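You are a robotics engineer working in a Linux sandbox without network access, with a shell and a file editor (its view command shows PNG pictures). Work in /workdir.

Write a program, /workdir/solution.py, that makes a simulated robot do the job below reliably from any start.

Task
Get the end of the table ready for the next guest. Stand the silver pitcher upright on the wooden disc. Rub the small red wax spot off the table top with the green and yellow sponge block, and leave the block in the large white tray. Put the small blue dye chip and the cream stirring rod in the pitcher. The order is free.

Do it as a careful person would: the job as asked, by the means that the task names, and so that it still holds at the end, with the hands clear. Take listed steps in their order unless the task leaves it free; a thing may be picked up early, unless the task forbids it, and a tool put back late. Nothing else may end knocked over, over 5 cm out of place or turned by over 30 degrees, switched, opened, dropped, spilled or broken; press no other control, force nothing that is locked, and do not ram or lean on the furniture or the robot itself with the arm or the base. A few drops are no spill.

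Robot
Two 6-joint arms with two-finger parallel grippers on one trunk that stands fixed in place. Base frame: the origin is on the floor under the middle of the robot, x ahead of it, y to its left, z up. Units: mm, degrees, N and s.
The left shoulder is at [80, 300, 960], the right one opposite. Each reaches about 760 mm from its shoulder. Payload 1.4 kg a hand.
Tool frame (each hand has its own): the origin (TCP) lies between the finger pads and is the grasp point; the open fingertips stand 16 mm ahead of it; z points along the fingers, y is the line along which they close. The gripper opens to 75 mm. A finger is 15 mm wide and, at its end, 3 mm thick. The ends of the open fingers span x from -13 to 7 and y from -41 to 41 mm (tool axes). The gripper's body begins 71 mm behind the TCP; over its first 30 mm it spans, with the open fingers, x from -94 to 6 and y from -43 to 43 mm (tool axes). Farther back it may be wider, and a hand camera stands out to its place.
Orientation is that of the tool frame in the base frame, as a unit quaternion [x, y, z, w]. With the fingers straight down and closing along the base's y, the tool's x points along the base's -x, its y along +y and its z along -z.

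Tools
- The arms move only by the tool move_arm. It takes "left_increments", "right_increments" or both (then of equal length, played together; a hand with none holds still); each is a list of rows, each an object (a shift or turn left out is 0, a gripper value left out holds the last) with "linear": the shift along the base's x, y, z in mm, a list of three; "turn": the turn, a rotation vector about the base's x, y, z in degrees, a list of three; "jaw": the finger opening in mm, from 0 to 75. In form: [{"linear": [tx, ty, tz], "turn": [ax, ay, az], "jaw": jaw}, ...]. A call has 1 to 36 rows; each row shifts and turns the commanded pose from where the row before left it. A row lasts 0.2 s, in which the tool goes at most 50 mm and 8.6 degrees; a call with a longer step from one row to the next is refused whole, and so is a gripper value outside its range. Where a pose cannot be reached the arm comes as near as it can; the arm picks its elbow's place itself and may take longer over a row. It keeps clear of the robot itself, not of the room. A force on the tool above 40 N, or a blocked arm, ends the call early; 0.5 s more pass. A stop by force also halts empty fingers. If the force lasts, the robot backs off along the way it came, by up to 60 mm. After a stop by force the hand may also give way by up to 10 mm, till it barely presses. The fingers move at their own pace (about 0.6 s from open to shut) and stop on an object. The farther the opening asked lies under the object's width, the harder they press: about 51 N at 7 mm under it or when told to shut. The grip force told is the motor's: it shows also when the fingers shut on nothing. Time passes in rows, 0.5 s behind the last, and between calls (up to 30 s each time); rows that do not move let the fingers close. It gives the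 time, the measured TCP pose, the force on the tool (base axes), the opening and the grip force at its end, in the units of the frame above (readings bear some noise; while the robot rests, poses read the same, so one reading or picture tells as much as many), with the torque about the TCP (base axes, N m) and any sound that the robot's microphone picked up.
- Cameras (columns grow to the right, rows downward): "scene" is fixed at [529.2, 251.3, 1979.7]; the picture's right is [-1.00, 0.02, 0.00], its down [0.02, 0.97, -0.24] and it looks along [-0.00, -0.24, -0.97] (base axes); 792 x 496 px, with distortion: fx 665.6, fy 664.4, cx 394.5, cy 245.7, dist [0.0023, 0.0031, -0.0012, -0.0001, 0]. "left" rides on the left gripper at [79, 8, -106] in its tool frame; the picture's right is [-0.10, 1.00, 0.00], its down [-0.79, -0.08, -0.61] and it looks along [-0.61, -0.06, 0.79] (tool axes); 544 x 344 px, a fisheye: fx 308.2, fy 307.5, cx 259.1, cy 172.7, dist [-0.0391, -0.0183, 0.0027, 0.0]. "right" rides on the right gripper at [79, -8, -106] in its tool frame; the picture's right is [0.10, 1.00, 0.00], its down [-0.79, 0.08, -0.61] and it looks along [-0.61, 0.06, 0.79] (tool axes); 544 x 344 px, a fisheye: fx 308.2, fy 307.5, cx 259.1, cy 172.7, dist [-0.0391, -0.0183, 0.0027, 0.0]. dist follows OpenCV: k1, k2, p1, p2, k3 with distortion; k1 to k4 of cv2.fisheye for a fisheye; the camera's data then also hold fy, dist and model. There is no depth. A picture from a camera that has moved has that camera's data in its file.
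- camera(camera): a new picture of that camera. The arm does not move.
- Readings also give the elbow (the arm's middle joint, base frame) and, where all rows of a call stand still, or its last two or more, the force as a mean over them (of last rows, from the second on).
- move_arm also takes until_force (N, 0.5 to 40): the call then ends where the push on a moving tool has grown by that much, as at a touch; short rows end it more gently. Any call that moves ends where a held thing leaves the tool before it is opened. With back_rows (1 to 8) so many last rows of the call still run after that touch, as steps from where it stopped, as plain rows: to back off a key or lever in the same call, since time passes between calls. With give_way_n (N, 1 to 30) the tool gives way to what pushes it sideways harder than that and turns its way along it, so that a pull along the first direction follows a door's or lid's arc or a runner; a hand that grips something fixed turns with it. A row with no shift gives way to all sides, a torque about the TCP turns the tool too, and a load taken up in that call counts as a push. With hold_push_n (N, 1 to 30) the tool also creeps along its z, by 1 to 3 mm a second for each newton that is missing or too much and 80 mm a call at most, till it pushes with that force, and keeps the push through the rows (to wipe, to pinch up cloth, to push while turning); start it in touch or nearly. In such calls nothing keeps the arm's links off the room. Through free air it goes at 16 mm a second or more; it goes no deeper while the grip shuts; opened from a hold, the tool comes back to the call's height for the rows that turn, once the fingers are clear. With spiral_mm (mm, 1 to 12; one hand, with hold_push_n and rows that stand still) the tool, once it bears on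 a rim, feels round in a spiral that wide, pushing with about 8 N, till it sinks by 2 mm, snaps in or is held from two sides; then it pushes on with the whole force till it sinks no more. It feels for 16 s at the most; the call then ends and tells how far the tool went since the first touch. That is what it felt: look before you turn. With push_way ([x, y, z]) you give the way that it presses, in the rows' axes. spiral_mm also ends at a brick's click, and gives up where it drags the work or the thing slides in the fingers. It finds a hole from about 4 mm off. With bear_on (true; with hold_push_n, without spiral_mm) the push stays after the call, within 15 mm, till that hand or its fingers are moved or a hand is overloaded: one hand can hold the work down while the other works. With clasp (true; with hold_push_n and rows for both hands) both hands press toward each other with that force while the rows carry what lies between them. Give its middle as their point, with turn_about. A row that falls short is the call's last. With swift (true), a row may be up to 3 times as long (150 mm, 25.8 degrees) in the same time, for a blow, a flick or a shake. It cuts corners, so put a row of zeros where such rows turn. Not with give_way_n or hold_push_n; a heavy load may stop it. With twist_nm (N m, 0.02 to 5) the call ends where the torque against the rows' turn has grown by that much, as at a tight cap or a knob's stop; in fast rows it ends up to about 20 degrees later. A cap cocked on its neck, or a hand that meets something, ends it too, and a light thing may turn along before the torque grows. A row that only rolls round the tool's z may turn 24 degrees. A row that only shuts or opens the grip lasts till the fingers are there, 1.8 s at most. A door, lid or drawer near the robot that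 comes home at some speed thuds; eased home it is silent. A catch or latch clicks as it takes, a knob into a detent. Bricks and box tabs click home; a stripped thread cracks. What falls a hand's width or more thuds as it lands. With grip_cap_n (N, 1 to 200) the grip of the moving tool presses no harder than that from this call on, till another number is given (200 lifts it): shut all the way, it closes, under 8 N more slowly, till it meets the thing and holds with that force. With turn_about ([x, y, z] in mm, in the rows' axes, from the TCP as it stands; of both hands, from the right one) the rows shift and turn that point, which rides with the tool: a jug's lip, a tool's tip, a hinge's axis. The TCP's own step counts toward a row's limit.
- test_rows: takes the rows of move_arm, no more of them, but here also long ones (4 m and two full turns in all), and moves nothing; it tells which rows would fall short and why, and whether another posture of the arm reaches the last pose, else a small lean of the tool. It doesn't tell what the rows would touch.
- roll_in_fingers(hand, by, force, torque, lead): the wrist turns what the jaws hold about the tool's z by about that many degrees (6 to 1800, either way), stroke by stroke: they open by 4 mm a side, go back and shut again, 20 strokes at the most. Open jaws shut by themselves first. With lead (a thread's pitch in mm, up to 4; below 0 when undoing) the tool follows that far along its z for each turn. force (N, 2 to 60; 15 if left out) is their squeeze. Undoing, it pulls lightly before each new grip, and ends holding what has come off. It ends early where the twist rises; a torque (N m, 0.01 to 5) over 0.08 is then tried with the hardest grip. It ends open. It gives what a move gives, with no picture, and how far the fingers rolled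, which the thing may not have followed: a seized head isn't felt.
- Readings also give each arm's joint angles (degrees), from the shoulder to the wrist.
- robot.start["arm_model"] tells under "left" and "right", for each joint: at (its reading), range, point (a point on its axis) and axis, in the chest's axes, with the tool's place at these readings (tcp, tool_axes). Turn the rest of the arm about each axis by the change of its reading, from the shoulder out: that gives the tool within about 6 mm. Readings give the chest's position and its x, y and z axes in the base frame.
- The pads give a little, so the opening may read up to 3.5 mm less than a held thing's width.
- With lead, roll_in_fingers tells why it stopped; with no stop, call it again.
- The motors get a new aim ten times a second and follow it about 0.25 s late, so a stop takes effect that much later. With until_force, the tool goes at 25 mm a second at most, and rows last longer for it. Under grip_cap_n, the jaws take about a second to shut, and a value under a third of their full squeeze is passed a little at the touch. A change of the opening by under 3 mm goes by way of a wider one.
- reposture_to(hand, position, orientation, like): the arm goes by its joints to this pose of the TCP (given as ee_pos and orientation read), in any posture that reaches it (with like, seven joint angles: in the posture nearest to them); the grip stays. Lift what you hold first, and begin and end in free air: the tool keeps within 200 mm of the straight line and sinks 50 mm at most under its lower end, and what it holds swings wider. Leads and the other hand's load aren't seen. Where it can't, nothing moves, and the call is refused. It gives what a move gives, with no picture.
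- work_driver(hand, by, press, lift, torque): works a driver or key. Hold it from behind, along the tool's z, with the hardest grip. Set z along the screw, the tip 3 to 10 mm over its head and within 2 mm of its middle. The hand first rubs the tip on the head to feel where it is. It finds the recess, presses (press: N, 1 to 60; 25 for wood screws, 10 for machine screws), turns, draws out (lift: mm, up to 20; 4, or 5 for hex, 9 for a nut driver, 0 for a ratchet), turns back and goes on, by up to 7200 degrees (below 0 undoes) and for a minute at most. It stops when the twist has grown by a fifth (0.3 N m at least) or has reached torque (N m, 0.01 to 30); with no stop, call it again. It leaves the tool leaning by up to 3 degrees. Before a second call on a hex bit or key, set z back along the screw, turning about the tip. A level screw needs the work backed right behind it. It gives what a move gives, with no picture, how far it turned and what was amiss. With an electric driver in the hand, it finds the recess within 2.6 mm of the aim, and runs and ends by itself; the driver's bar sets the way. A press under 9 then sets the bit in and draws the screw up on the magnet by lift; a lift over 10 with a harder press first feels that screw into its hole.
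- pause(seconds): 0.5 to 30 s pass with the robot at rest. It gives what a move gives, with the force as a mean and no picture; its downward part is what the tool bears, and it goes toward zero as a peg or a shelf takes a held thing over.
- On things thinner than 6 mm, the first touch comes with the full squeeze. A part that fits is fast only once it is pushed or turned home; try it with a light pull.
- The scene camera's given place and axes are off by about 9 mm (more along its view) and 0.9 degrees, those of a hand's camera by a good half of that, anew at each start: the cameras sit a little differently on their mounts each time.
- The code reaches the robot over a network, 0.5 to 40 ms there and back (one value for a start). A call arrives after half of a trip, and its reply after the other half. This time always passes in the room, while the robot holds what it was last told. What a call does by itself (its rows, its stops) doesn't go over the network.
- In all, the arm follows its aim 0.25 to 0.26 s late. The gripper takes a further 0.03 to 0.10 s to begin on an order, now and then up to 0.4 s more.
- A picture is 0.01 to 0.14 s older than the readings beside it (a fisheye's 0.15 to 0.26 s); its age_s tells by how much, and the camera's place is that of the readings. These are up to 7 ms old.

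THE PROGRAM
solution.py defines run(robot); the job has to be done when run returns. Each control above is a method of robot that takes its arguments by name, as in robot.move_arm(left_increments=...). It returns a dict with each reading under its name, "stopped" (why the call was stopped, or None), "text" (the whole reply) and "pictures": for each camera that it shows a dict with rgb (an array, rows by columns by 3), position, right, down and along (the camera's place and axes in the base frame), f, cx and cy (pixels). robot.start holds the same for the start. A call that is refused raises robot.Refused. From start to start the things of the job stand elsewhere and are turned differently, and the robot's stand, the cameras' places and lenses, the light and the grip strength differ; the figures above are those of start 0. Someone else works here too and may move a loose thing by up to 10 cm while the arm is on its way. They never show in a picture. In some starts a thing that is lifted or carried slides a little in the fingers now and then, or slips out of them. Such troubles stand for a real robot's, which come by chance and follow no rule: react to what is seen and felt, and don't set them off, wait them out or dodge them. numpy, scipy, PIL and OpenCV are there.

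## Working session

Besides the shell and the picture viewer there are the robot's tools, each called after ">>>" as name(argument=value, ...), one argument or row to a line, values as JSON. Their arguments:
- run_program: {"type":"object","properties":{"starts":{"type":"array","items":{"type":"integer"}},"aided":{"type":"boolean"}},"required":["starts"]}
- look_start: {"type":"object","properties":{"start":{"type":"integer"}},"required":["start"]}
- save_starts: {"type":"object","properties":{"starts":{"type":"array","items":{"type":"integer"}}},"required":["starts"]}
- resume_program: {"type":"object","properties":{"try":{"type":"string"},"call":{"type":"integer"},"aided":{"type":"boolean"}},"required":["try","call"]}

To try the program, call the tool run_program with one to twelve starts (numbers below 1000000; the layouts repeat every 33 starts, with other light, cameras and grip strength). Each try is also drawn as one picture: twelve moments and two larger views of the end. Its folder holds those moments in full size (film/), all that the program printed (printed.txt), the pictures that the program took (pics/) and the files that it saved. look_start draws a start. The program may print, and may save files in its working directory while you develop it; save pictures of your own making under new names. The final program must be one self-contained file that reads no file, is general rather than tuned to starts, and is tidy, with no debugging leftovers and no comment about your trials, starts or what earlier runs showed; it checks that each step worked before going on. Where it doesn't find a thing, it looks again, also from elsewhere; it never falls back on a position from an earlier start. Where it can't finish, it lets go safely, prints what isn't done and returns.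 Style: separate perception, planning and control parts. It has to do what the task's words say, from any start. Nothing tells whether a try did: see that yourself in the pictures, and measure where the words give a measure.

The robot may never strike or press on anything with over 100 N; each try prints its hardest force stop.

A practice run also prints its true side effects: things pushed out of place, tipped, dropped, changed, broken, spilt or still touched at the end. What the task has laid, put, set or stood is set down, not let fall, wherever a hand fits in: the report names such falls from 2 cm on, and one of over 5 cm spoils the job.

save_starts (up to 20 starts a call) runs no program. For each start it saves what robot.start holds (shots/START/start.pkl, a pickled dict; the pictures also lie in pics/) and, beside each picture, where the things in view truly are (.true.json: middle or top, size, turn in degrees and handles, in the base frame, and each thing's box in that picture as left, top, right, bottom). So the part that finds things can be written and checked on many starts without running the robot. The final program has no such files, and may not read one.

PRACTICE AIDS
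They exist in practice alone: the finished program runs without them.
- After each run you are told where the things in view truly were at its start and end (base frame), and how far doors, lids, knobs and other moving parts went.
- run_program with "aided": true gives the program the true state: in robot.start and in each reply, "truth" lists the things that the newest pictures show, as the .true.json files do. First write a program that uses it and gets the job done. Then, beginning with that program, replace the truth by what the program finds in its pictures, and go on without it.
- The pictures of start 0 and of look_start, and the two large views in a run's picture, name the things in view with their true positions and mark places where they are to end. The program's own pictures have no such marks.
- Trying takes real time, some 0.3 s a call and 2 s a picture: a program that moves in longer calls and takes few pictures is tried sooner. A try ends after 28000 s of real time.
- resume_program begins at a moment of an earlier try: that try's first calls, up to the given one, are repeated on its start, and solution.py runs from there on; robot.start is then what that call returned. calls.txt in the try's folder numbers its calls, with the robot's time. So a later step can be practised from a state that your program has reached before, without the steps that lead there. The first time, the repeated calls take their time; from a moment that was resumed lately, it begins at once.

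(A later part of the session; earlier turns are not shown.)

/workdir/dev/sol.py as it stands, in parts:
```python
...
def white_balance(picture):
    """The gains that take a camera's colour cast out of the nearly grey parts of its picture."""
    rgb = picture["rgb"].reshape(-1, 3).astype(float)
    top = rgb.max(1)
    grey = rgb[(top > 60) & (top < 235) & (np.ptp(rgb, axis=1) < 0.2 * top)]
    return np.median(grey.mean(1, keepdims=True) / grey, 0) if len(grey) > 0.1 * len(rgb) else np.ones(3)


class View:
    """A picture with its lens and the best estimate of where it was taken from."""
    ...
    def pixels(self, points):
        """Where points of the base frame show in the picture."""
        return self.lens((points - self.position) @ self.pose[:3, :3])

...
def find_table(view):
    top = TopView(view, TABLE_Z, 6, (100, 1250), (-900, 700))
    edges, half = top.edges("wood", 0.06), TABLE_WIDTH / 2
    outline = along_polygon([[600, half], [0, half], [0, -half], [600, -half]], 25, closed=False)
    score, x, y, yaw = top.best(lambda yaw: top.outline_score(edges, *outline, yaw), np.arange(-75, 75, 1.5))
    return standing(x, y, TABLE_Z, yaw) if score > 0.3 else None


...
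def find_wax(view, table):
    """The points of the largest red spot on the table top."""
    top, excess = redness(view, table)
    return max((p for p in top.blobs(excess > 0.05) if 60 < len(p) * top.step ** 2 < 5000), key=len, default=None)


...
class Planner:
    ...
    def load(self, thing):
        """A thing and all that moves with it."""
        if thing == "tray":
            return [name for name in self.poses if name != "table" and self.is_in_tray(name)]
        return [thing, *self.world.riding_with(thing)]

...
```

View /workdir/view/t.png

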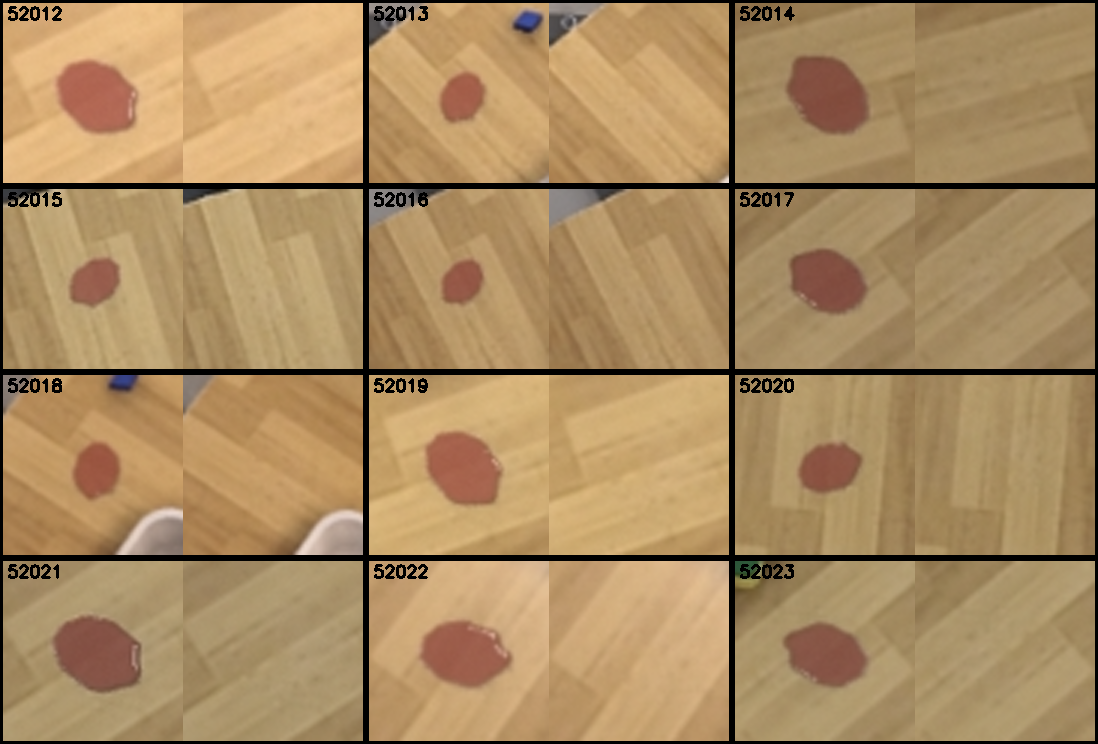

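>>> run_program(
  starts=[52014,52024,52025,52026,52027,52028,52029,52030,52031,52032,52047,52049],
  aided=false,
)

```text
start 52014: the program ran to its end; ended at 378 s after 212 calls; force stops 0; side effects: none; picture: runs/045_start52014/film.png
truly, at the start (base frame, mm): pouring pitcher middle [645.0, -309.0, 960.0], turned 55.0 degrees; large wooden lid middle [752.0, -73.0, 907.0], turned -33.0 degrees; sponge middle [325.0, -204.0, 916.0]; work tray middle [695.0, -419.0, 920.0], turned 45.0 degrees; dye chip middle [604.0, -64.0, 906.0], turned 160.0 degrees; stirring rod middle [640.0, 149.0, 907.0], turned 135.0 degrees
truly, at the end (base frame, mm): pouring pitcher middle [727.0, -76.0, 970.0], turned -168.0 degrees; large wooden lid middle [752.0, -73.0, 907.0], turned -33.0 degrees; sponge middle [596.0, -345.0, 920.0]; work tray middle [695.0, -419.0, 920.0], turned 45.0 degrees; dye chip middle [759.0, -72.0, 924.0], turned 178.0 degrees; stirring rod middle [760.0, -76.0, 984.0], turned -13.0 degrees
The job is done.

start 52024: the program ran to its end; ended at 398 s after 217 calls; force stops 0; side effects: none; picture: runs/045_start52024/film.png
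truly, at the start (base frame, mm): pouring pitcher middle [627.0, -497.0, 960.0], turned -127.0 degrees; large wooden lid middle [677.0, -111.0, 907.0], turned 41.0 degrees; sponge middle [340.0, -194.0, 916.0]; work tray middle [581.0, -385.0, 920.0], turned -137.0 degrees; dye chip middle [637.0, 28.0, 906.0], turned 69.0 degrees; stirring rod middle [640.0, 149.0, 907.0], turned 135.0 degrees; extra long wick middle [536.0, -263.0, 968.0], turned -137.0 degrees; votive jar middle [536.0, -263.0, 929.0], turned -137.0 degrees
truly, at the end (base frame, mm): pouring pitcher middle [651.0, -101.0, 970.0], turned 161.0 degrees; large wooden lid middle [677.0, -111.0, 907.0], turned 41.0 degrees; sponge middle [525.0, -379.0, 920.0]; work tray middle [582.0, -384.0, 920.0], turned -137.0 degrees; dye chip middle [677.0, -133.0, 924.0], turned 58.0 degrees; stirring rod middle [685.0, -110.0, 984.0], turned -18.0 degrees; extra long wick middle [536.0, -262.0, 968.0], turned -137.0 degrees; votive jar middle [536.0, -262.0, 929.0], turned -137.0 degrees
With the chip: the chip has been moved.
The job is done.

start 52025: the program ran to its end; ended at 380 s after 199 calls; force stops 0; side effects: none; picture: runs/045_start52025/film.png
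truly, at the start (base frame, mm): pouring pitcher middle [791.0, 14.0, 960.0], turned 3.0 degrees; large wooden lid middle [582.0, 212.0, 907.0], turned 10.0 degrees; sponge middle [371.0, -182.0, 916.0]; work tray middle [735.0, -94.0, 920.0], turned -7.0 degrees; dye chip middle [468.0, 173.0, 906.0], turned 31.0 degrees; stirring rod middle [347.0, 257.0, 907.0], turned 180.0 degrees; votive jar middle [672.0, -207.0, 929.0], turned -7.0 degrees; extra long wick middle [672.0, -207.0, 968.0], turned -7.0 degrees
truly, at the end (base frame, mm): pouring pitcher middle [611.0, 212.0, 970.0], turned -1.0 degrees; large wooden lid middle [582.0, 212.0, 907.0], turned 10.0 degrees; sponge middle [686.0, -108.0, 920.0]; work tray middle [727.0, -97.0, 920.0], turned -6.0 degrees; dye chip middle [610.0, 179.0, 927.0], turned 104.0 degrees; stirring rod middle [584.0, 204.0, 984.0], turned -1.0 degrees
The job is done.

start 52026: the program ran to its end; ended at 448 s after 242 calls; force stops 0; side effects: none; picture: runs/045_start52026/film.png
truly, at the start (base frame, mm): pouring pitcher middle [740.0, -478.0, 960.0], turned -109.0 degrees; large wooden lid middle [795.0, -71.0, 907.0], turned 26.0 degrees; sponge middle [356.0, -177.0, 916.0]; work tray middle [661.0, -385.0, 920.0], turned -119.0 degrees; dye chip middle [525.0, -14.0, 906.0], turned 3.0 degrees; stirring rod middle [640.0, 149.0, 907.0], turned 135.0 degrees; votive jar middle [580.0, -283.0, 929.0], turned -119.0 degrees; extra long wick middle [580.0, -283.0, 968.0], turned -119.0 degrees
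truly, at the end (base frame, mm): pouring pitcher middle [769.0, -77.0, 970.0], turned -169.0 degrees; large wooden lid middle [795.0, -71.0, 907.0], turned 26.0 degrees; sponge middle [589.0, -388.0, 920.0]; work tray middle [657.0, -378.0, 920.0], turned -117.0 degrees; dye chip middle [803.0, -80.0, 924.0], turned -61.0 degrees; stirring rod middle [803.0, -67.0, 984.0], turned 11.0 degrees; extra long wick middle [573.0, -279.0, 968.0], turned -117.0 degrees; votive jar middle [573.0, -279.0, 929.0], turned -117.0 degrees
The job is done.

start 52027: the program ran to its end; ended at 377 s after 193 calls; force stops 0; side effects: none; picture: runs/045_start52027/film.png
truly, at the start (base frame, mm): pouring pitcher middle [666.0, -197.0, 960.0], turned 100.0 degrees; large wooden lid middle [687.0, 99.0, 907.0], turned 44.0 degrees; sponge middle [478.0, -291.0, 916.0]; work tray middle [780.0, -240.0, 920.0], turned 90.0 degrees; dye chip middle [622.0, -17.0, 906.0], turned 86.0 degrees; stirring rod middle [447.0, 157.0, 907.0], turned 180.0 degrees
truly, at the end (base frame, mm): pouring pitcher middle [676.0, 119.0, 970.0], turned 121.0 degrees; large wooden lid middle [687.0, 99.0, 907.0], turned 44.0 degrees; sponge middle [677.0, -278.0, 920.0]; work tray middle [780.0, -241.0, 920.0], turned 90.0 degrees; dye chip middle [689.0, 96.0, 924.0], turned 6.0 degrees; stirring rod middle [681.0, 88.0, 985.0], turned -55.0 degrees
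The job is done.

start 52028: the program ran to its end; ended at 363 s after 193 calls; force stops 0; side effects: none; picture: runs/045_start52028/film.png
truly, at the start (base frame, mm): pouring pitcher middle [686.0, -474.0, 960.0], turned -135.0 degrees; large wooden lid middle [801.0, -87.0, 907.0], turned 133.0 degrees; sponge middle [351.0, -222.0, 916.0]; work tray middle [657.0, -356.0, 920.0], turned -145.0 degrees; dye chip middle [598.0, -35.0, 906.0], turned -142.0 degrees; stirring rod middle [640.0, 149.0, 907.0], turned 135.0 degrees; votive jar middle [630.0, -229.0, 929.0], turned -145.0 degrees; extra long wick middle [630.0, -228.0, 968.0], turned -145.0 degrees
truly, at the end (base frame, mm): pouring pitcher middle [776.0, -88.0, 970.0], turned -176.0 degrees; large wooden lid middle [801.0, -87.0, 907.0], turned 133.0 degrees; sponge middle [595.0, -335.0, 920.0]; work tray middle [661.0, -355.0, 920.0], turned -144.0 degrees; dye chip middle [796.0, -89.0, 924.0], turned -120.0 degrees; stirring rod middle [811.0, -90.0, 984.0], turned -61.0 degrees; extra long wick middle [632.0, -228.0, 968.0], turned -144.0 degrees; votive jar middle [632.0, -228.0, 929.0], turned -144.0 degrees
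With the pitcher: the right arm was stopped: stopped in row 12 (right hand): the held thing left the tool; the commanded pose is now the measured one.
The job is done.

start 52029: the program ran to its end; ended at 390 s after 206 calls; force stops 0; side effects: none; picture: runs/045_start52029/film.png
truly, at the start (base frame, mm): pouring pitcher middle [698.0, -118.0, 960.0], turned 111.0 degrees; large wooden lid middle [669.0, 99.0, 907.0], turned 91.0 degrees; sponge middle [501.0, -173.0, 916.0]; work tray middle [818.0, -138.0, 920.0], turned 101.0 degrees; dye chip middle [521.0, 114.0, 906.0], turned 73.0 degrees; stirring rod middle [447.0, 257.0, 907.0], turned 180.0 degrees
truly, at the end (base frame, mm): pouring pitcher middle [654.0, 122.0, 970.0], turned 123.0 degrees; large wooden lid middle [669.0, 99.0, 907.0], turned 91.0 degrees; sponge middle [690.0, -166.0, 920.0]; work tray middle [818.0, -139.0, 920.0], turned 102.0 degrees; dye chip middle [644.0, 71.0, 927.0], turned -152.0 degrees; stirring rod middle [661.0, 103.0, 984.0], turned -107.0 degrees
The job is done.

start 52030: the program ran to its end; ended at 358 s after 193 calls; force stops 0; side effects: none; picture: runs/045_start52030/film.png
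truly, at the start (base frame, mm): pouring pitcher middle [616.0, -197.0, 960.0], turned 100.0 degrees; large wooden lid middle [707.0, 3.0, 907.0], turned -118.0 degrees; sponge middle [439.0, -292.0, 916.0]; work tray middle [730.0, -240.0, 920.0], turned 90.0 degrees; dye chip middle [527.0, 4.0, 906.0], turned -3.0 degrees; stirring rod middle [397.0, 157.0, 907.0], turned 180.0 degrees
truly, at the end (base frame, mm): pouring pitcher middle [680.0, 13.0, 970.0], turned 160.0 degrees; large wooden lid middle [707.0, 3.0, 907.0], turned -118.0 degrees; sponge middle [608.0, -282.0, 920.0]; work tray middle [730.0, -241.0, 920.0], turned 90.0 degrees; stirring rod middle [711.0, 12.0, 984.0], turned 40.0 degrees
The job is done.

start 52031: the program ran to its end; ended at 349 s after 185 calls; force stops 0; side effects: none; picture: runs/045_start52031/film.png
truly, at the start (base frame, mm): pouring pitcher middle [654.0, -148.0, 960.0], turned 79.0 degrees; large wooden lid middle [639.0, 133.0, 907.0], turned 54.0 degrees; sponge middle [412.0, -267.0, 916.0]; work tray middle [745.0, -229.0, 920.0], turned 69.0 degrees; dye chip middle [465.0, 38.0, 906.0], turned 103.0 degrees; stirring rod middle [347.0, 157.0, 907.0], turned 180.0 degrees
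truly, at the end (base frame, mm): pouring pitcher middle [613.0, 127.0, 970.0], turned -176.0 degrees; large wooden lid middle [639.0, 133.0, 907.0], turned 54.0 degrees; sponge middle [619.0, -233.0, 920.0]; work tray middle [743.0, -237.0, 920.0], turned 71.0 degrees; dye chip middle [627.0, 141.0, 924.0], turned -71.0 degrees; stirring rod middle [634.0, 135.0, 984.0], turned 49.0 degrees
The job is done.

start 52032: the program ran to its end; ended at 386 s after 216 calls; force stops 0; side effects: none; picture: runs/045_start52032/film.png
truly, at the start (base frame, mm): pouring pitcher middle [630.0, -510.0, 960.0], turned -123.0 degrees; large wooden lid middle [778.0, -38.0, 907.0], turned 3.0 degrees; sponge middle [371.0, -228.0, 916.0]; work tray middle [576.0, -401.0, 920.0], turned -133.0 degrees; dye chip middle [600.0, -88.0, 906.0], turned -160.0 degrees; stirring rod middle [640.0, 149.0, 907.0], turned 135.0 degrees; extra long wick middle [523.0, -282.0, 968.0], turned -133.0 degrees; votive jar middle [523.0, -282.0, 929.0], turned -133.0 degrees
truly, at the end (base frame, mm): pouring pitcher middle [749.0, -24.0, 970.0], turned 152.0 degrees; large wooden lid middle [778.0, -38.0, 907.0], turned 2.0 degrees; sponge middle [516.0, -398.0, 920.0]; work tray middle [577.0, -400.0, 920.0], turned -133.0 degrees; stirring rod middle [776.0, -44.0, 984.0], turned -7.0 degrees; extra long wick middle [524.0, -282.0, 968.0], turned -133.0 degrees; votive jar middle [524.0, -282.0, 929.0], turned -133.0 degrees
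With the pitcher: no place for it is in reach.
The job is done.

start 52047: the program ran to its end; ended at 382 s after 210 calls; force stops 0; side effects: none; picture: runs/045_start52047/film.png
truly, at the start (base frame, mm): pouring pitcher middle [645.0, -309.0, 960.0], turned 55.0 degrees; large wooden lid middle [752.0, -73.0, 907.0], turned -33.0 degrees; sponge middle [325.0, -204.0, 916.0]; work tray middle [695.0, -419.0, 920.0], turned 45.0 degrees; dye chip middle [604.0, -64.0, 906.0], turned 160.0 degrees; stirring rod middle [640.0, 149.0, 907.0], turned 135.0 degrees
truly, at the end (base frame, mm): pouring pitcher middle [722.0, -62.0, 970.0], turned 155.0 degrees; large wooden lid middle [752.0, -73.0, 907.0], turned -33.0 degrees; sponge middle [594.0, -348.0, 920.0]; work tray middle [695.0, -419.0, 920.0], turned 45.0 degrees; dye chip middle [746.0, -71.0, 924.0], turned -110.0 degrees; stirring rod middle [749.0, -65.0, 985.0], turned 114.0 degrees
With the pitcher: the pitcher has been moved.
The job is done.

start 52049: the program ran to its end; ended at 373 s after 196 calls; force stops 0; side effects: none; picture: runs/045_start52049/film.png
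truly, at the start (base frame, mm): pouring pitcher middle [697.0, -386.0, 960.0], turned 175.0 degrees; large wooden lid middle [470.0, 59.0, 907.0], turned -111.0 degrees; sponge middle [479.0, -387.0, 916.0]; work tray middle [768.0, -287.0, 920.0], turned 165.0 degrees; dye chip middle [524.0, -152.0, 906.0], turned 135.0 degrees; stirring rod middle [347.0, 57.0, 907.0], turned 180.0 degrees
truly, at the end (base frame, mm): pouring pitcher middle [446.0, 55.0, 970.0], turned -169.0 degrees; large wooden lid middle [470.0, 59.0, 907.0], turned -111.0 degrees; sponge middle [708.0, -413.0, 920.0]; work tray middle [759.0, -286.0, 920.0], turned 167.0 degrees; dye chip middle [494.0, 83.0, 924.0], turned -156.0 degrees; stirring rod middle [473.0, 68.0, 984.0], turned 87.0 degrees
The job is done.
```

```bash
cd /workdir; cmp solution.py dev/final_v10.py && echo same; ls runs | tail -15; cat dev/waxview.py
```

```text
same
043_start52022
043_start52023
044_start52014
045_start52014
045_start52024
045_start52025
045_start52026
045_start52027
045_start52028
045_start52029
045_start52030
045_start52031
045_start52032
045_start52047
045_start52049
import sys,glob,json,numpy as np,cv2
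sys.path.insert(0,'/workdir/dev')
from sol import *
def pic(f):
    j=json.load(open(f[:-4]+'.json'));j['rgb']=cv2.imread(f)[:,:,::-1].copy();return j
tiles=[]
for d in sorted(glob.glob(f'/workdir/runs/{sys.argv[1]}_start*')):
    fs=sorted(glob.glob(d+'/pics/*_scene.png'));a,b=pic(fs[1]),pic(fs[-1])
    v=View(a,white_balance(a));v.pose=v.given;t=find_table(v);w=find_wax(v,t);u=v.pixels(w).mean(0).astype(int)
    cs=[]
    for p in (a,b):
        im=cv2.copyMakeBorder(p['rgb'][:,:,::-1],40,40,40,40,0);c=cv2.resize(im[u[1]+10:u[1]+70,u[0]+10:u[0]+70],None,fx=3,fy=3,interpolation=cv2.INTER_CUBIC);cs.append(c)
    c=np.hstack(cs);cv2.putText(c,d.split('start')[-1],(4,16),0,.55,(0,0,0),2);tiles.append(cv2.copyMakeBorder(c,3,3,3,3,0))
while len(tiles)%3: tiles.append(tiles[0]*0)
cv2.imwrite('/workdir/view/t.png',np.vstack([np.hstack(tiles[i:i+3]) for i in range(0,len(tiles),3)]))
```

```bash
cd /workdir; python3 dev/waxview.py 045; ls runs/045_start52030 runs/045_start52030/pics | head -150; cat runs/045_start52030/printed.txt; cat runs/045_start52032/printed.txt
```

```text
runs/045_start52030:
calls.txt
film
film.png
pics
printed.txt
solution.py

runs/045_start52030/pics:
000_left.json
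000_left.png
000_right.json
000_right.png
000_scene.json
000_scene.png
005_scene.json
005_scene.png
008_left.json
008_left.png
010_left.json
010_left.png
014_right.json
014_right.png
017_right.json
017_right.png
019_scene.json
019_scene.png
023_right.json
023_right.png
024_scene.json
024_scene.png
026_right.json
026_right.png
027_scene.json
027_scene.png
035_right.json
035_right.png
036_scene.json
036_scene.png
047_right.json
047_right.png
048_scene.json
048_scene.png
058_scene.json
058_scene.png
062_right.json
062_right.png
063_scene.json
063_scene.png
065_right.json
065_right.png
066_scene.json
066_scene.png
074_right.json
074_right.png
077_right.json
077_right.png
078_scene.json
078_scene.png
087_scene.json
087_scene.png
091_right.json
091_right.png
092_scene.json
092_scene.png
094_right.json
094_right.png
095_scene.json
095_scene.png
108_right.json
108_right.png
109_scene.json
109_scene.png
111_right.json
111_right.png
112_scene.json
112_scene.png
120_right.json
120_right.png
122_scene.json
122_scene.png
125_left.json
125_left.png
126_scene.json
126_scene.png
128_left.json
128_left.png
129_scene.json
129_scene.png
136_left.json
136_left.png
139_left.json
139_left.png
140_scene.json
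140_scene.png
142_left.json
142_left.png
143_scene.json
143_scene.png
154_left.json
154_left.png
156_scene.json
156_scene.png
159_left.json
159_left.png
160_scene.json
160_scene.png
162_left.json
162_left.png
163_scene.json
163_scene.png
172_left.json
172_left.png
175_left.json
175_left.png
176_scene.json
176_scene.png
178_left.json
178_left.png
179_scene.json
179_scene.png
189_scene.json
189_scene.png
192_right.json
192_right.png
193_scene.json
193_scene.png
195_right.json
195_right.png
196_scene.json
196_scene.png
202_right.json
202_right.png
203_scene.json
203_scene.png
205_right.json
205_right.png
206_scene.json
206_scene.png
216_scene.json
216_scene.png
The job is done.
With the pitcher: no place for it is in reach.
The job is done.
```

View /workdir/view/t.png

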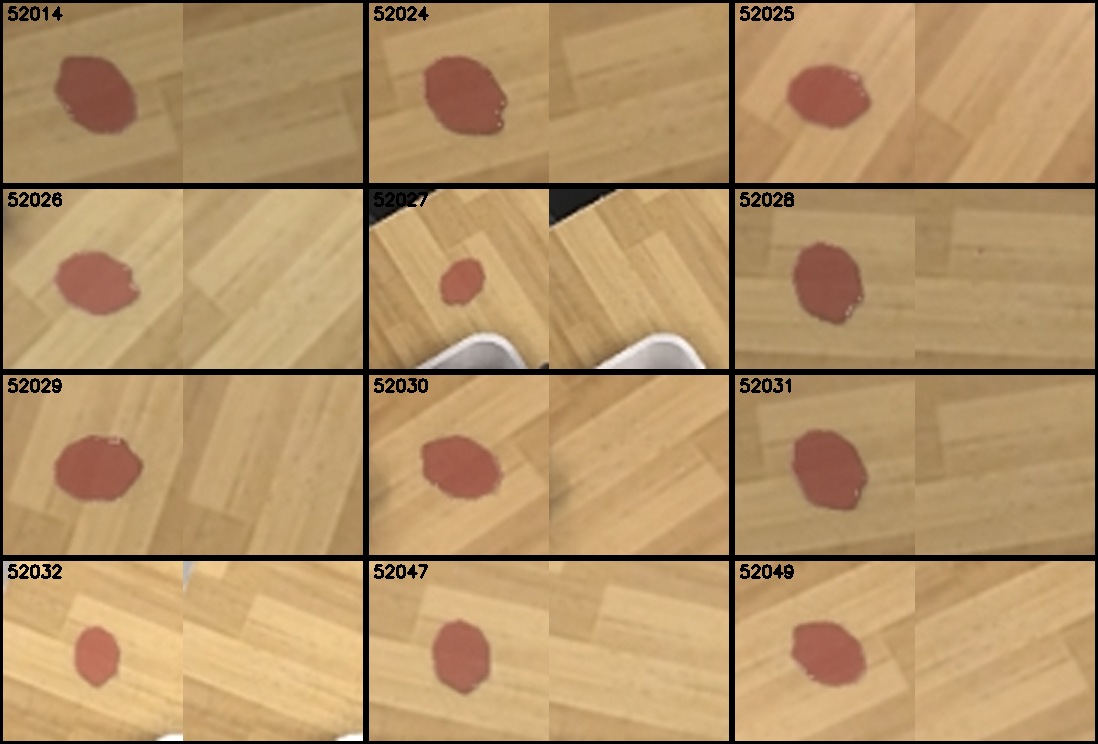

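```bash
cd /workdir; ls runs/045_start52028/pics | grep png | tr '\n' ' '; echo; cat runs/045_start52028/printed.txt; grep -n "hold_push" runs/045_start52028/calls.txt | cut -c1-200 | head -20; head -5 runs/045_start52028/calls.txt | cut -c1-300; ls runs/045_start52032/pics | grep png | tr '\n' ' '
```

```text
000_left.png 000_right.png 000_scene.png 004_scene.png 007_left.png 009_left.png 013_right.png 016_right.png 018_scene.png 022_right.png 023_scene.png 025_right.png 026_scene.png 039_right.png 040_scene.png 050_right.png 051_scene.png 053_right.png 054_scene.png 064_scene.png 068_right.png 069_scene.png 071_right.png 072_scene.png 084_scene.png 088_right.png 089_scene.png 091_right.png 092_scene.png 105_right.png 108_right.png 109_scene.png 119_scene.png 123_right.png 124_scene.png 126_right.png 127_scene.png 137_right.png 138_scene.png 140_right.png 141_scene.png 149_right.png 151_scene.png 154_left.png 155_scene.png 157_left.png 158_scene.png 170_left.png 172_left.png 173_scene.png 175_left.png 176_scene.png 183_left.png 186_scene.png 189_right.png 190_scene.png 192_right.png 193_scene.png 201_right.png 204_right.png 205_scene.png 207_right.png 208_scene.png 220_scene.png 
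With the pitcher: the right arm was stopped: stopped in row 12 (right hand): the held thing left the tool; the commanded pose is now the measured one.
The job is done.
1 3.6 s move_arm
2 7.0 s move_arm
3 7.0 s camera
4 12.2 s move_arm
5 12.2 s camera
000_left.png 000_right.png 000_scene.png 004_scene.png 007_left.png 009_left.png 013_right.png 016_right.png 018_scene.png 022_right.png 023_scene.png 025_right.png 026_scene.png 034_right.png 035_scene.png 046_right.png 047_scene.png 049_right.png 050_scene.png 063_scene.png 067_right.png 068_scene.png 070_right.png 071_scene.png 080_right.png 084_right.png 085_scene.png 096_scene.png 100_right.png 101_scene.png 103_right.png 104_scene.png 120_right.png 121_scene.png 123_right.png 124_scene.png 132_right.png 134_scene.png 137_left.png 138_scene.png 140_left.png 141_scene.png 154_left.png 157_left.png 158_scene.png 160_left.png 161_scene.png 173_left.png 175_scene.png 178_right.png 179_scene.png 181_right.png 182_scene.png 187_right.png 189_right.png 190_scene.png 193_right.png 194_scene.png 209_scene.png 212_left.png 213_scene.png 215_left.png 216_scene.png 225_left.png 227_left.png 228_scene.png 230_left.png 231_scene.png 243_scene.png 
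```

```bash
cd /workdir; grep -n "wax" solution.py | head -80
```

```text
3:The wax spot is rubbed off with the sponge, the sponge is left in the tray, the dye chip and the
644:def find_wax(view, table):
651:    """The points of each patch, however small, that shows red as far around a place as rubbing can spread wax."""
957:        self.spot = self.wax = self.tray_home = None
1353:    def has_wax(self):
1354:        return self.wax is not None and len(self.wax) > 0
1356:    def check_wax(self, view):
1357:        """Finds the wax spot; once it is known, finds what is left of it whenever a picture shows all of its place."""
1360:            found = find_wax(view, table)
1361:            self.spot = self.wax = None if found is None else place(inverse(table), found)
1368:            self.wax = place(inverse(table), max(left, key=len, default=np.zeros((0, 3))))
1411:    if thing in ("disc", "wax"):
1448:          "chip": 20, "rod": 92, "wax": WAX_RADIUS}
1845:        """How far a thing would be from the others at some poses; only the sponge may come on the wax."""
1847:        if thing != "sponge" and self.world.has_wax():
1848:            space.poses["wax"] = self.poses["table"] @ frame(self.world.wax.mean(0))
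2056:    def wax_station(self):
2057:        """The sponge on the wax, with room to rub."""
2058:        x, y, _ = self.world.wax.mean(0)
2064:        """Free places on the table, off the way that the tray has to go back, and leaving the wax in sight."""
2072:        if self.world.has_wax():
2255:        done = {"the wax spot is not seen to be gone": world.wax is not None and not world.has_wax(),
2268:        """The wax's station, for as long as wax is seen and rubbing may still help."""
2270:        due = world.has_wax() and not world.rubbed_unseen and world.rubbings < MOST_RUBBINGS
2271:        return [self.wax_station()] if due else []
2346:        """Draws the tray nearer, to get the pitcher out of it or the sponge into it, but not over wax."""
2657:        world.check_wax(world.track(view))
2675:        world.check_wax(view)
2682:        return things + ["wax"] * (self.world.spot is None)
2688:        return self.missing() + inside + ["wax"] * world.rubbed_unseen
2702:                        if thing == "wax":
2703:                            world.check_wax(view)
2853:        """Presses the sponge on the wax and rubs in circles."""
2855:        station = self.planner().wax_station()
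2857:        on_wax = shifted(world.pose("sponge"), down[:3, 3] - world.tool(hand)[:3, 3])
2858:        room = self.planner().room_around("sponge", on_wax)
```

```bash
cd /workdir; cat > /tmp/mont.py <<'E'
import sys,cv2,numpy as np
d=sys.argv[1]; fs=sys.argv[3:]; n=int(sys.argv[2])
T=[]
for f in fs:
    im=cv2.imread(f'/workdir/runs/{d}/pics/{f}.png'); im=cv2.resize(im,(544,344)); cv2.putText(im,f,(4,16),0,.55,(0,0,255),2);T.append(im)
while len(T)%n: T.append(T[0]*0)
cv2.imwrite('/workdir/view/m.png',np.vstack([np.hstack(T[i:i+n]) for i in range(0,len(T),n)]))
E
python3 /tmp/mont.py 045_start52028 3 004_scene 013_right 016_right 025_right 039_right 050_right 053_right 068_right 220_scene; sed -n 635,675p solution.py; sed -n 1350,1372p solution.py; sed -n 2845,2900p solution.py
```

```text
def redness(view, table):
    """A view of the table top, and how much redder each of its points is than the wood."""
    top = TopView(view, TABLE_Z, 1.5, *window(table))
    red, wood = top.cue("red"), top.cue("wood")
    on_table = over_table(table, top.points, 4) & top.seen
    excess = red - 0.4 * wood
    return top, (excess - np.median(excess[on_table & (wood > 0.1)])) * on_table


def find_wax(view, table):
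    """The points of the largest red spot on the table top."""
    top, excess = redness(view, table)
    return max((p for p in top.blobs(excess > 0.05) if 60 < len(p) * top.step ** 2 < 5000), key=len, default=None)


def red_patches(view, table, middle):
    """The points of each patch, however small, that shows red as far around a place as rubbing can spread wax."""
    top, excess = redness(view, table)
    near = np.linalg.norm(top.points - middle, axis=-1) < 95
    red = excess > np.clip(cv2.blur(excess, (31, 31)) + 0.02, 0.02, 0.05)
    return [patch for patch in top.blobs(red & near) if len(patch) * top.step ** 2 > 10]


# ======================================================================================
# Perception: outlines, and the joint estimate of cameras, arms and things
# ======================================================================================

# The cues of which one is higher on each piece than beside it, with the least step that counts as its edge.
# The pitcher's body mirrors what is around it, so any step in its cues counts.
EDGE_CUES = {"table": {"wood": 0.035}, "tray": {"pale": 0.035}, "body": {"light": 0.12, "wood": 0.03},
             "grip": {"dark": 0.06}, "bar": {"dark": 0.06}, "disc": {"light": 0.04, "wood": 0.025},
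             "scourer": {"green": 0.05}, "chip": {"blue": 0.08}, "shaft": {"cream": 0.02, "wood": 0.04},
             "knob": {"cream": 0.02, "wood": 0.04}, "fingers": {"dark": 0.08}}
SHAPE_DOUBT = {"table": 2.5, "tray": 1.5, "pitcher": 1.0, "sponge": 1.2}

# The open right gripper's outline as its own camera sees it, in the tool's frame; the left is its mirror.
FINGER_OUTLINE = [
    [[6, -61.7, -66.5], [6, -61.9, -53.8], [6, -53.3, -30.5], [6, -45.3, -10.6], [6, -41.8, 9.6]],
    [[-8.1, -37.8, 13.2], [-17.3, -38.3, 6.3], [-45.8, -40.5, -22.0]],
    [[4.7, -23.9, -62.0], [3.6, -6.0, -62.0]],
    [[-16.7, 4.0, -62.0], [-16.4, 22.0, -62.0]],
        lies_free = thing not in self.holders and self.is_present(view, thing)
        return not lies_free and self.search_pitcher(view, thing) or self.search(view, thing)

    def has_wax(self):
        return self.wax is not None and len(self.wax) > 0

    def check_wax(self, view):
        """Finds the wax spot; once it is known, finds what is left of it whenever a picture shows all of its place."""
        table = self.pose("table")
        if self.spot is None:
            found = find_wax(view, table)
            self.spot = self.wax = None if found is None else place(inverse(table), found)
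            return
        spot, poses = place(table, self.spot), self.poses()
        around = np.vstack([spot, 1.3 * spot - 0.3 * spot.mean(0)])
        if unobstructed(view, around, ("table", "table"), poses).mean() > 0.98:
            left = [patch for patch in red_patches(view, table, spot.mean(0))
                    if unobstructed(view, patch, ("table", "table"), poses).mean() > 0.5]
            self.wax = place(inverse(table), max(left, key=len, default=np.zeros((0, 3))))
            self.rubbed_unseen = False


# ======================================================================================
            world.put(thing, world.pose(station.base) @ goal, resting(6, 6), holder)
            arm.move(world.tool(hand) @ BACKED_OFF, GENTLE)
        if station.base == "pitcher":
            view = self.look(hand)
            for inside in world.riding_with("pitcher"):
                world.search_pitcher(view, inside)

    def wipe(self, hand):
        """Presses the sponge on the wax and rubs in circles."""
        world, arm = self.world, self.arms[hand]
        station = self.planner().wax_station()
        down = self.tool_for(hand, station, self.bring(hand, station)[1])
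        on_wax = shifted(world.pose("sponge"), down[:3, 3] - world.tool(hand)[:3, 3])
        room = self.planner().room_around("sponge", on_wax)
        arm.move(down, GENTLE, learn=0)
        arm.exert(-5 * UP)
        turns = np.radians(np.arange(0, 1801, 30))
        radii = np.clip(room - 10, 6, 26) * np.minimum(1, np.minimum(0.4 + turns / 25, np.minimum(turns, turns[::-1])))
        strokes = np.stack([radii * np.cos(turns), radii * np.sin(turns), 0 * turns], 1)
        arm.follow(world.joints_to(hand, frame(down[:3, 3] + strokes, down[:3, :3])), STEADY, learn=0)
        world.rubbings, world.rubbed_unseen = world.rubbings + 1, True
        arm.relax()
        arm.move(shifted(down, 30 * UP))

    def slide_tray(self, step):
        """Slides the tray over the table, with its wall loose between the fingers."""
        world, hand, arm, station = self.world, step.hand, self.arms[step.hand], step.stations[0]
        arm.set_jaws(straddling_opening(step.grip), HOLDS["tray"].squeeze)
        planner, start = self.planner(), world.tool(hand)
        grip = inverse(world.pose("tray")) @ start
        world.slides += 1
        arm.exert((0, 0, 0))
        try:
            arm.move(world.pose("table") @ station.goals[step.choices[0]] @ grip, GENTLE, within=15, learn=0.7)
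        finally:
            poses = planner.imagine("tray", planner.slid(start, world.tool(hand))).poses
            for thing in set(planner.load("tray")) - set(world.holders):
                world.put(thing, poses[thing], resting(12, 5))
        arm.relax()
        arm.set_jaws(HOLDS["tray"].after)
        arm.move(world.tool(hand) @ BACKED_OFF, GENTLE)

    def drag_chip(self, step):
        """Lowers a fingertip behind the chip and draws it over the table."""
        world, hand, arm = self.world, step.hand, self.arms[step.hand]
        goal = world.pose("table") @ step.stations[0].goals[step.choices[0]]
        down = shifted(world.tool(hand), -HOOK_DEPTH * UP)
        world.drags += 1
        arm.move(down, GENTLE, learn=0)
        arm.exert(-1.5 * UP)
        arm.move(shifted(down, (goal - world.pose("chip"))[:3, 3]), GENTLE, learn=0)
        world.put("chip", goal, resting(20, 30))
        arm.relax()
        arm.move(shifted(world.tool(hand), 25 * UP), GENTLE)

    # ---- after trouble
```

View /workdir/view/m.png

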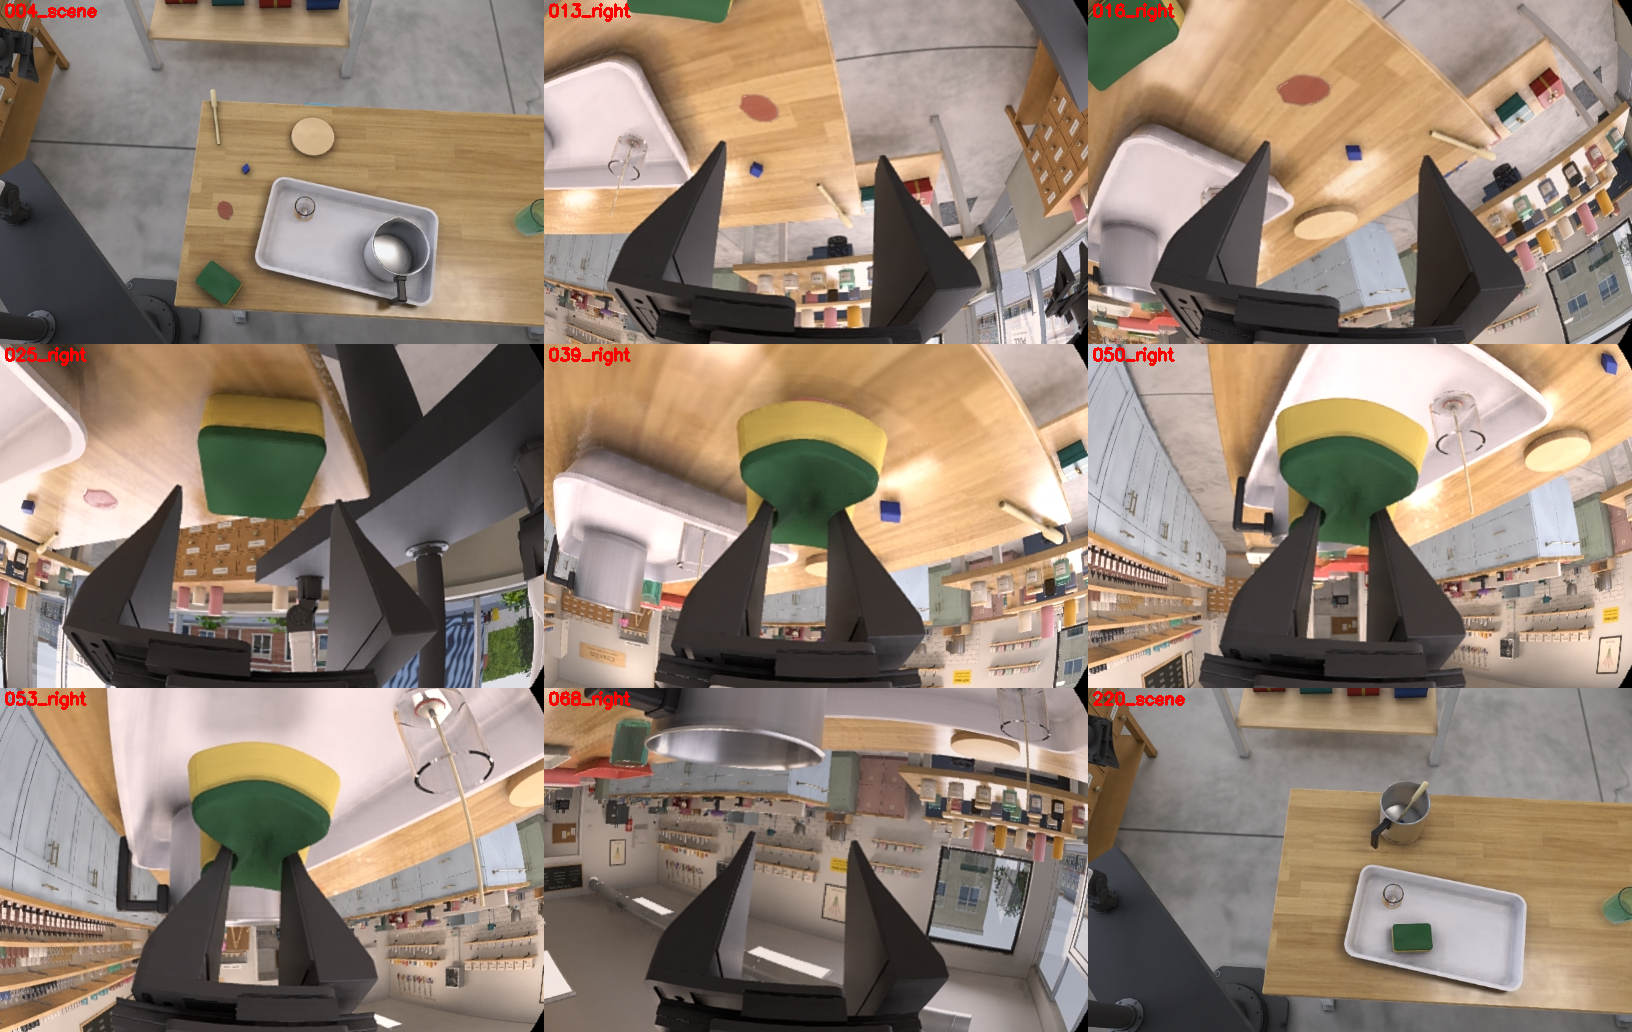

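```bash
cd /workdir; cat > /tmp/speck.py <<'E'
import sys,glob,json,numpy as np,cv2
sys.path.insert(0,'/workdir/dev')
from sol import *
def pic(f):
    j=json.load(open(f[:-4]+'.json'));j['rgb']=cv2.imread(f)[:,:,::-1].copy();return j
d='/workdir/runs/'+sys.argv[1]
fs=sorted(glob.glob(d+'/pics/*_scene.png'));a=pic(fs[1])
v=View(a,white_balance(a));v.pose=v.given;t=find_table(v);w=find_wax(v,t);u=v.pixels(w).mean(0).astype(int)
T=[]
for f in [fs[1]]+fs[-11:]:
    im=cv2.imread(f);c=cv2.resize(im[u[1]-20:u[1]+20,u[0]-20:u[0]+20],None,fx=6,fy=6,interpolation=cv2.INTER_NEAREST);cv2.putText(c,f.split('/')[-1],(4,16),0,.5,(0,0,0),1);T.append(c)
cv2.imwrite('/workdir/view/s.png',np.vstack([np.hstack(T[i:i+6]) for i in range(0,12,6)]))
E
python3 /tmp/speck.py 045_start52028; python3 /tmp/mont.py 045_start52028 2 123_right 126_right 189_right 192_right
```

```text
(no output)
```

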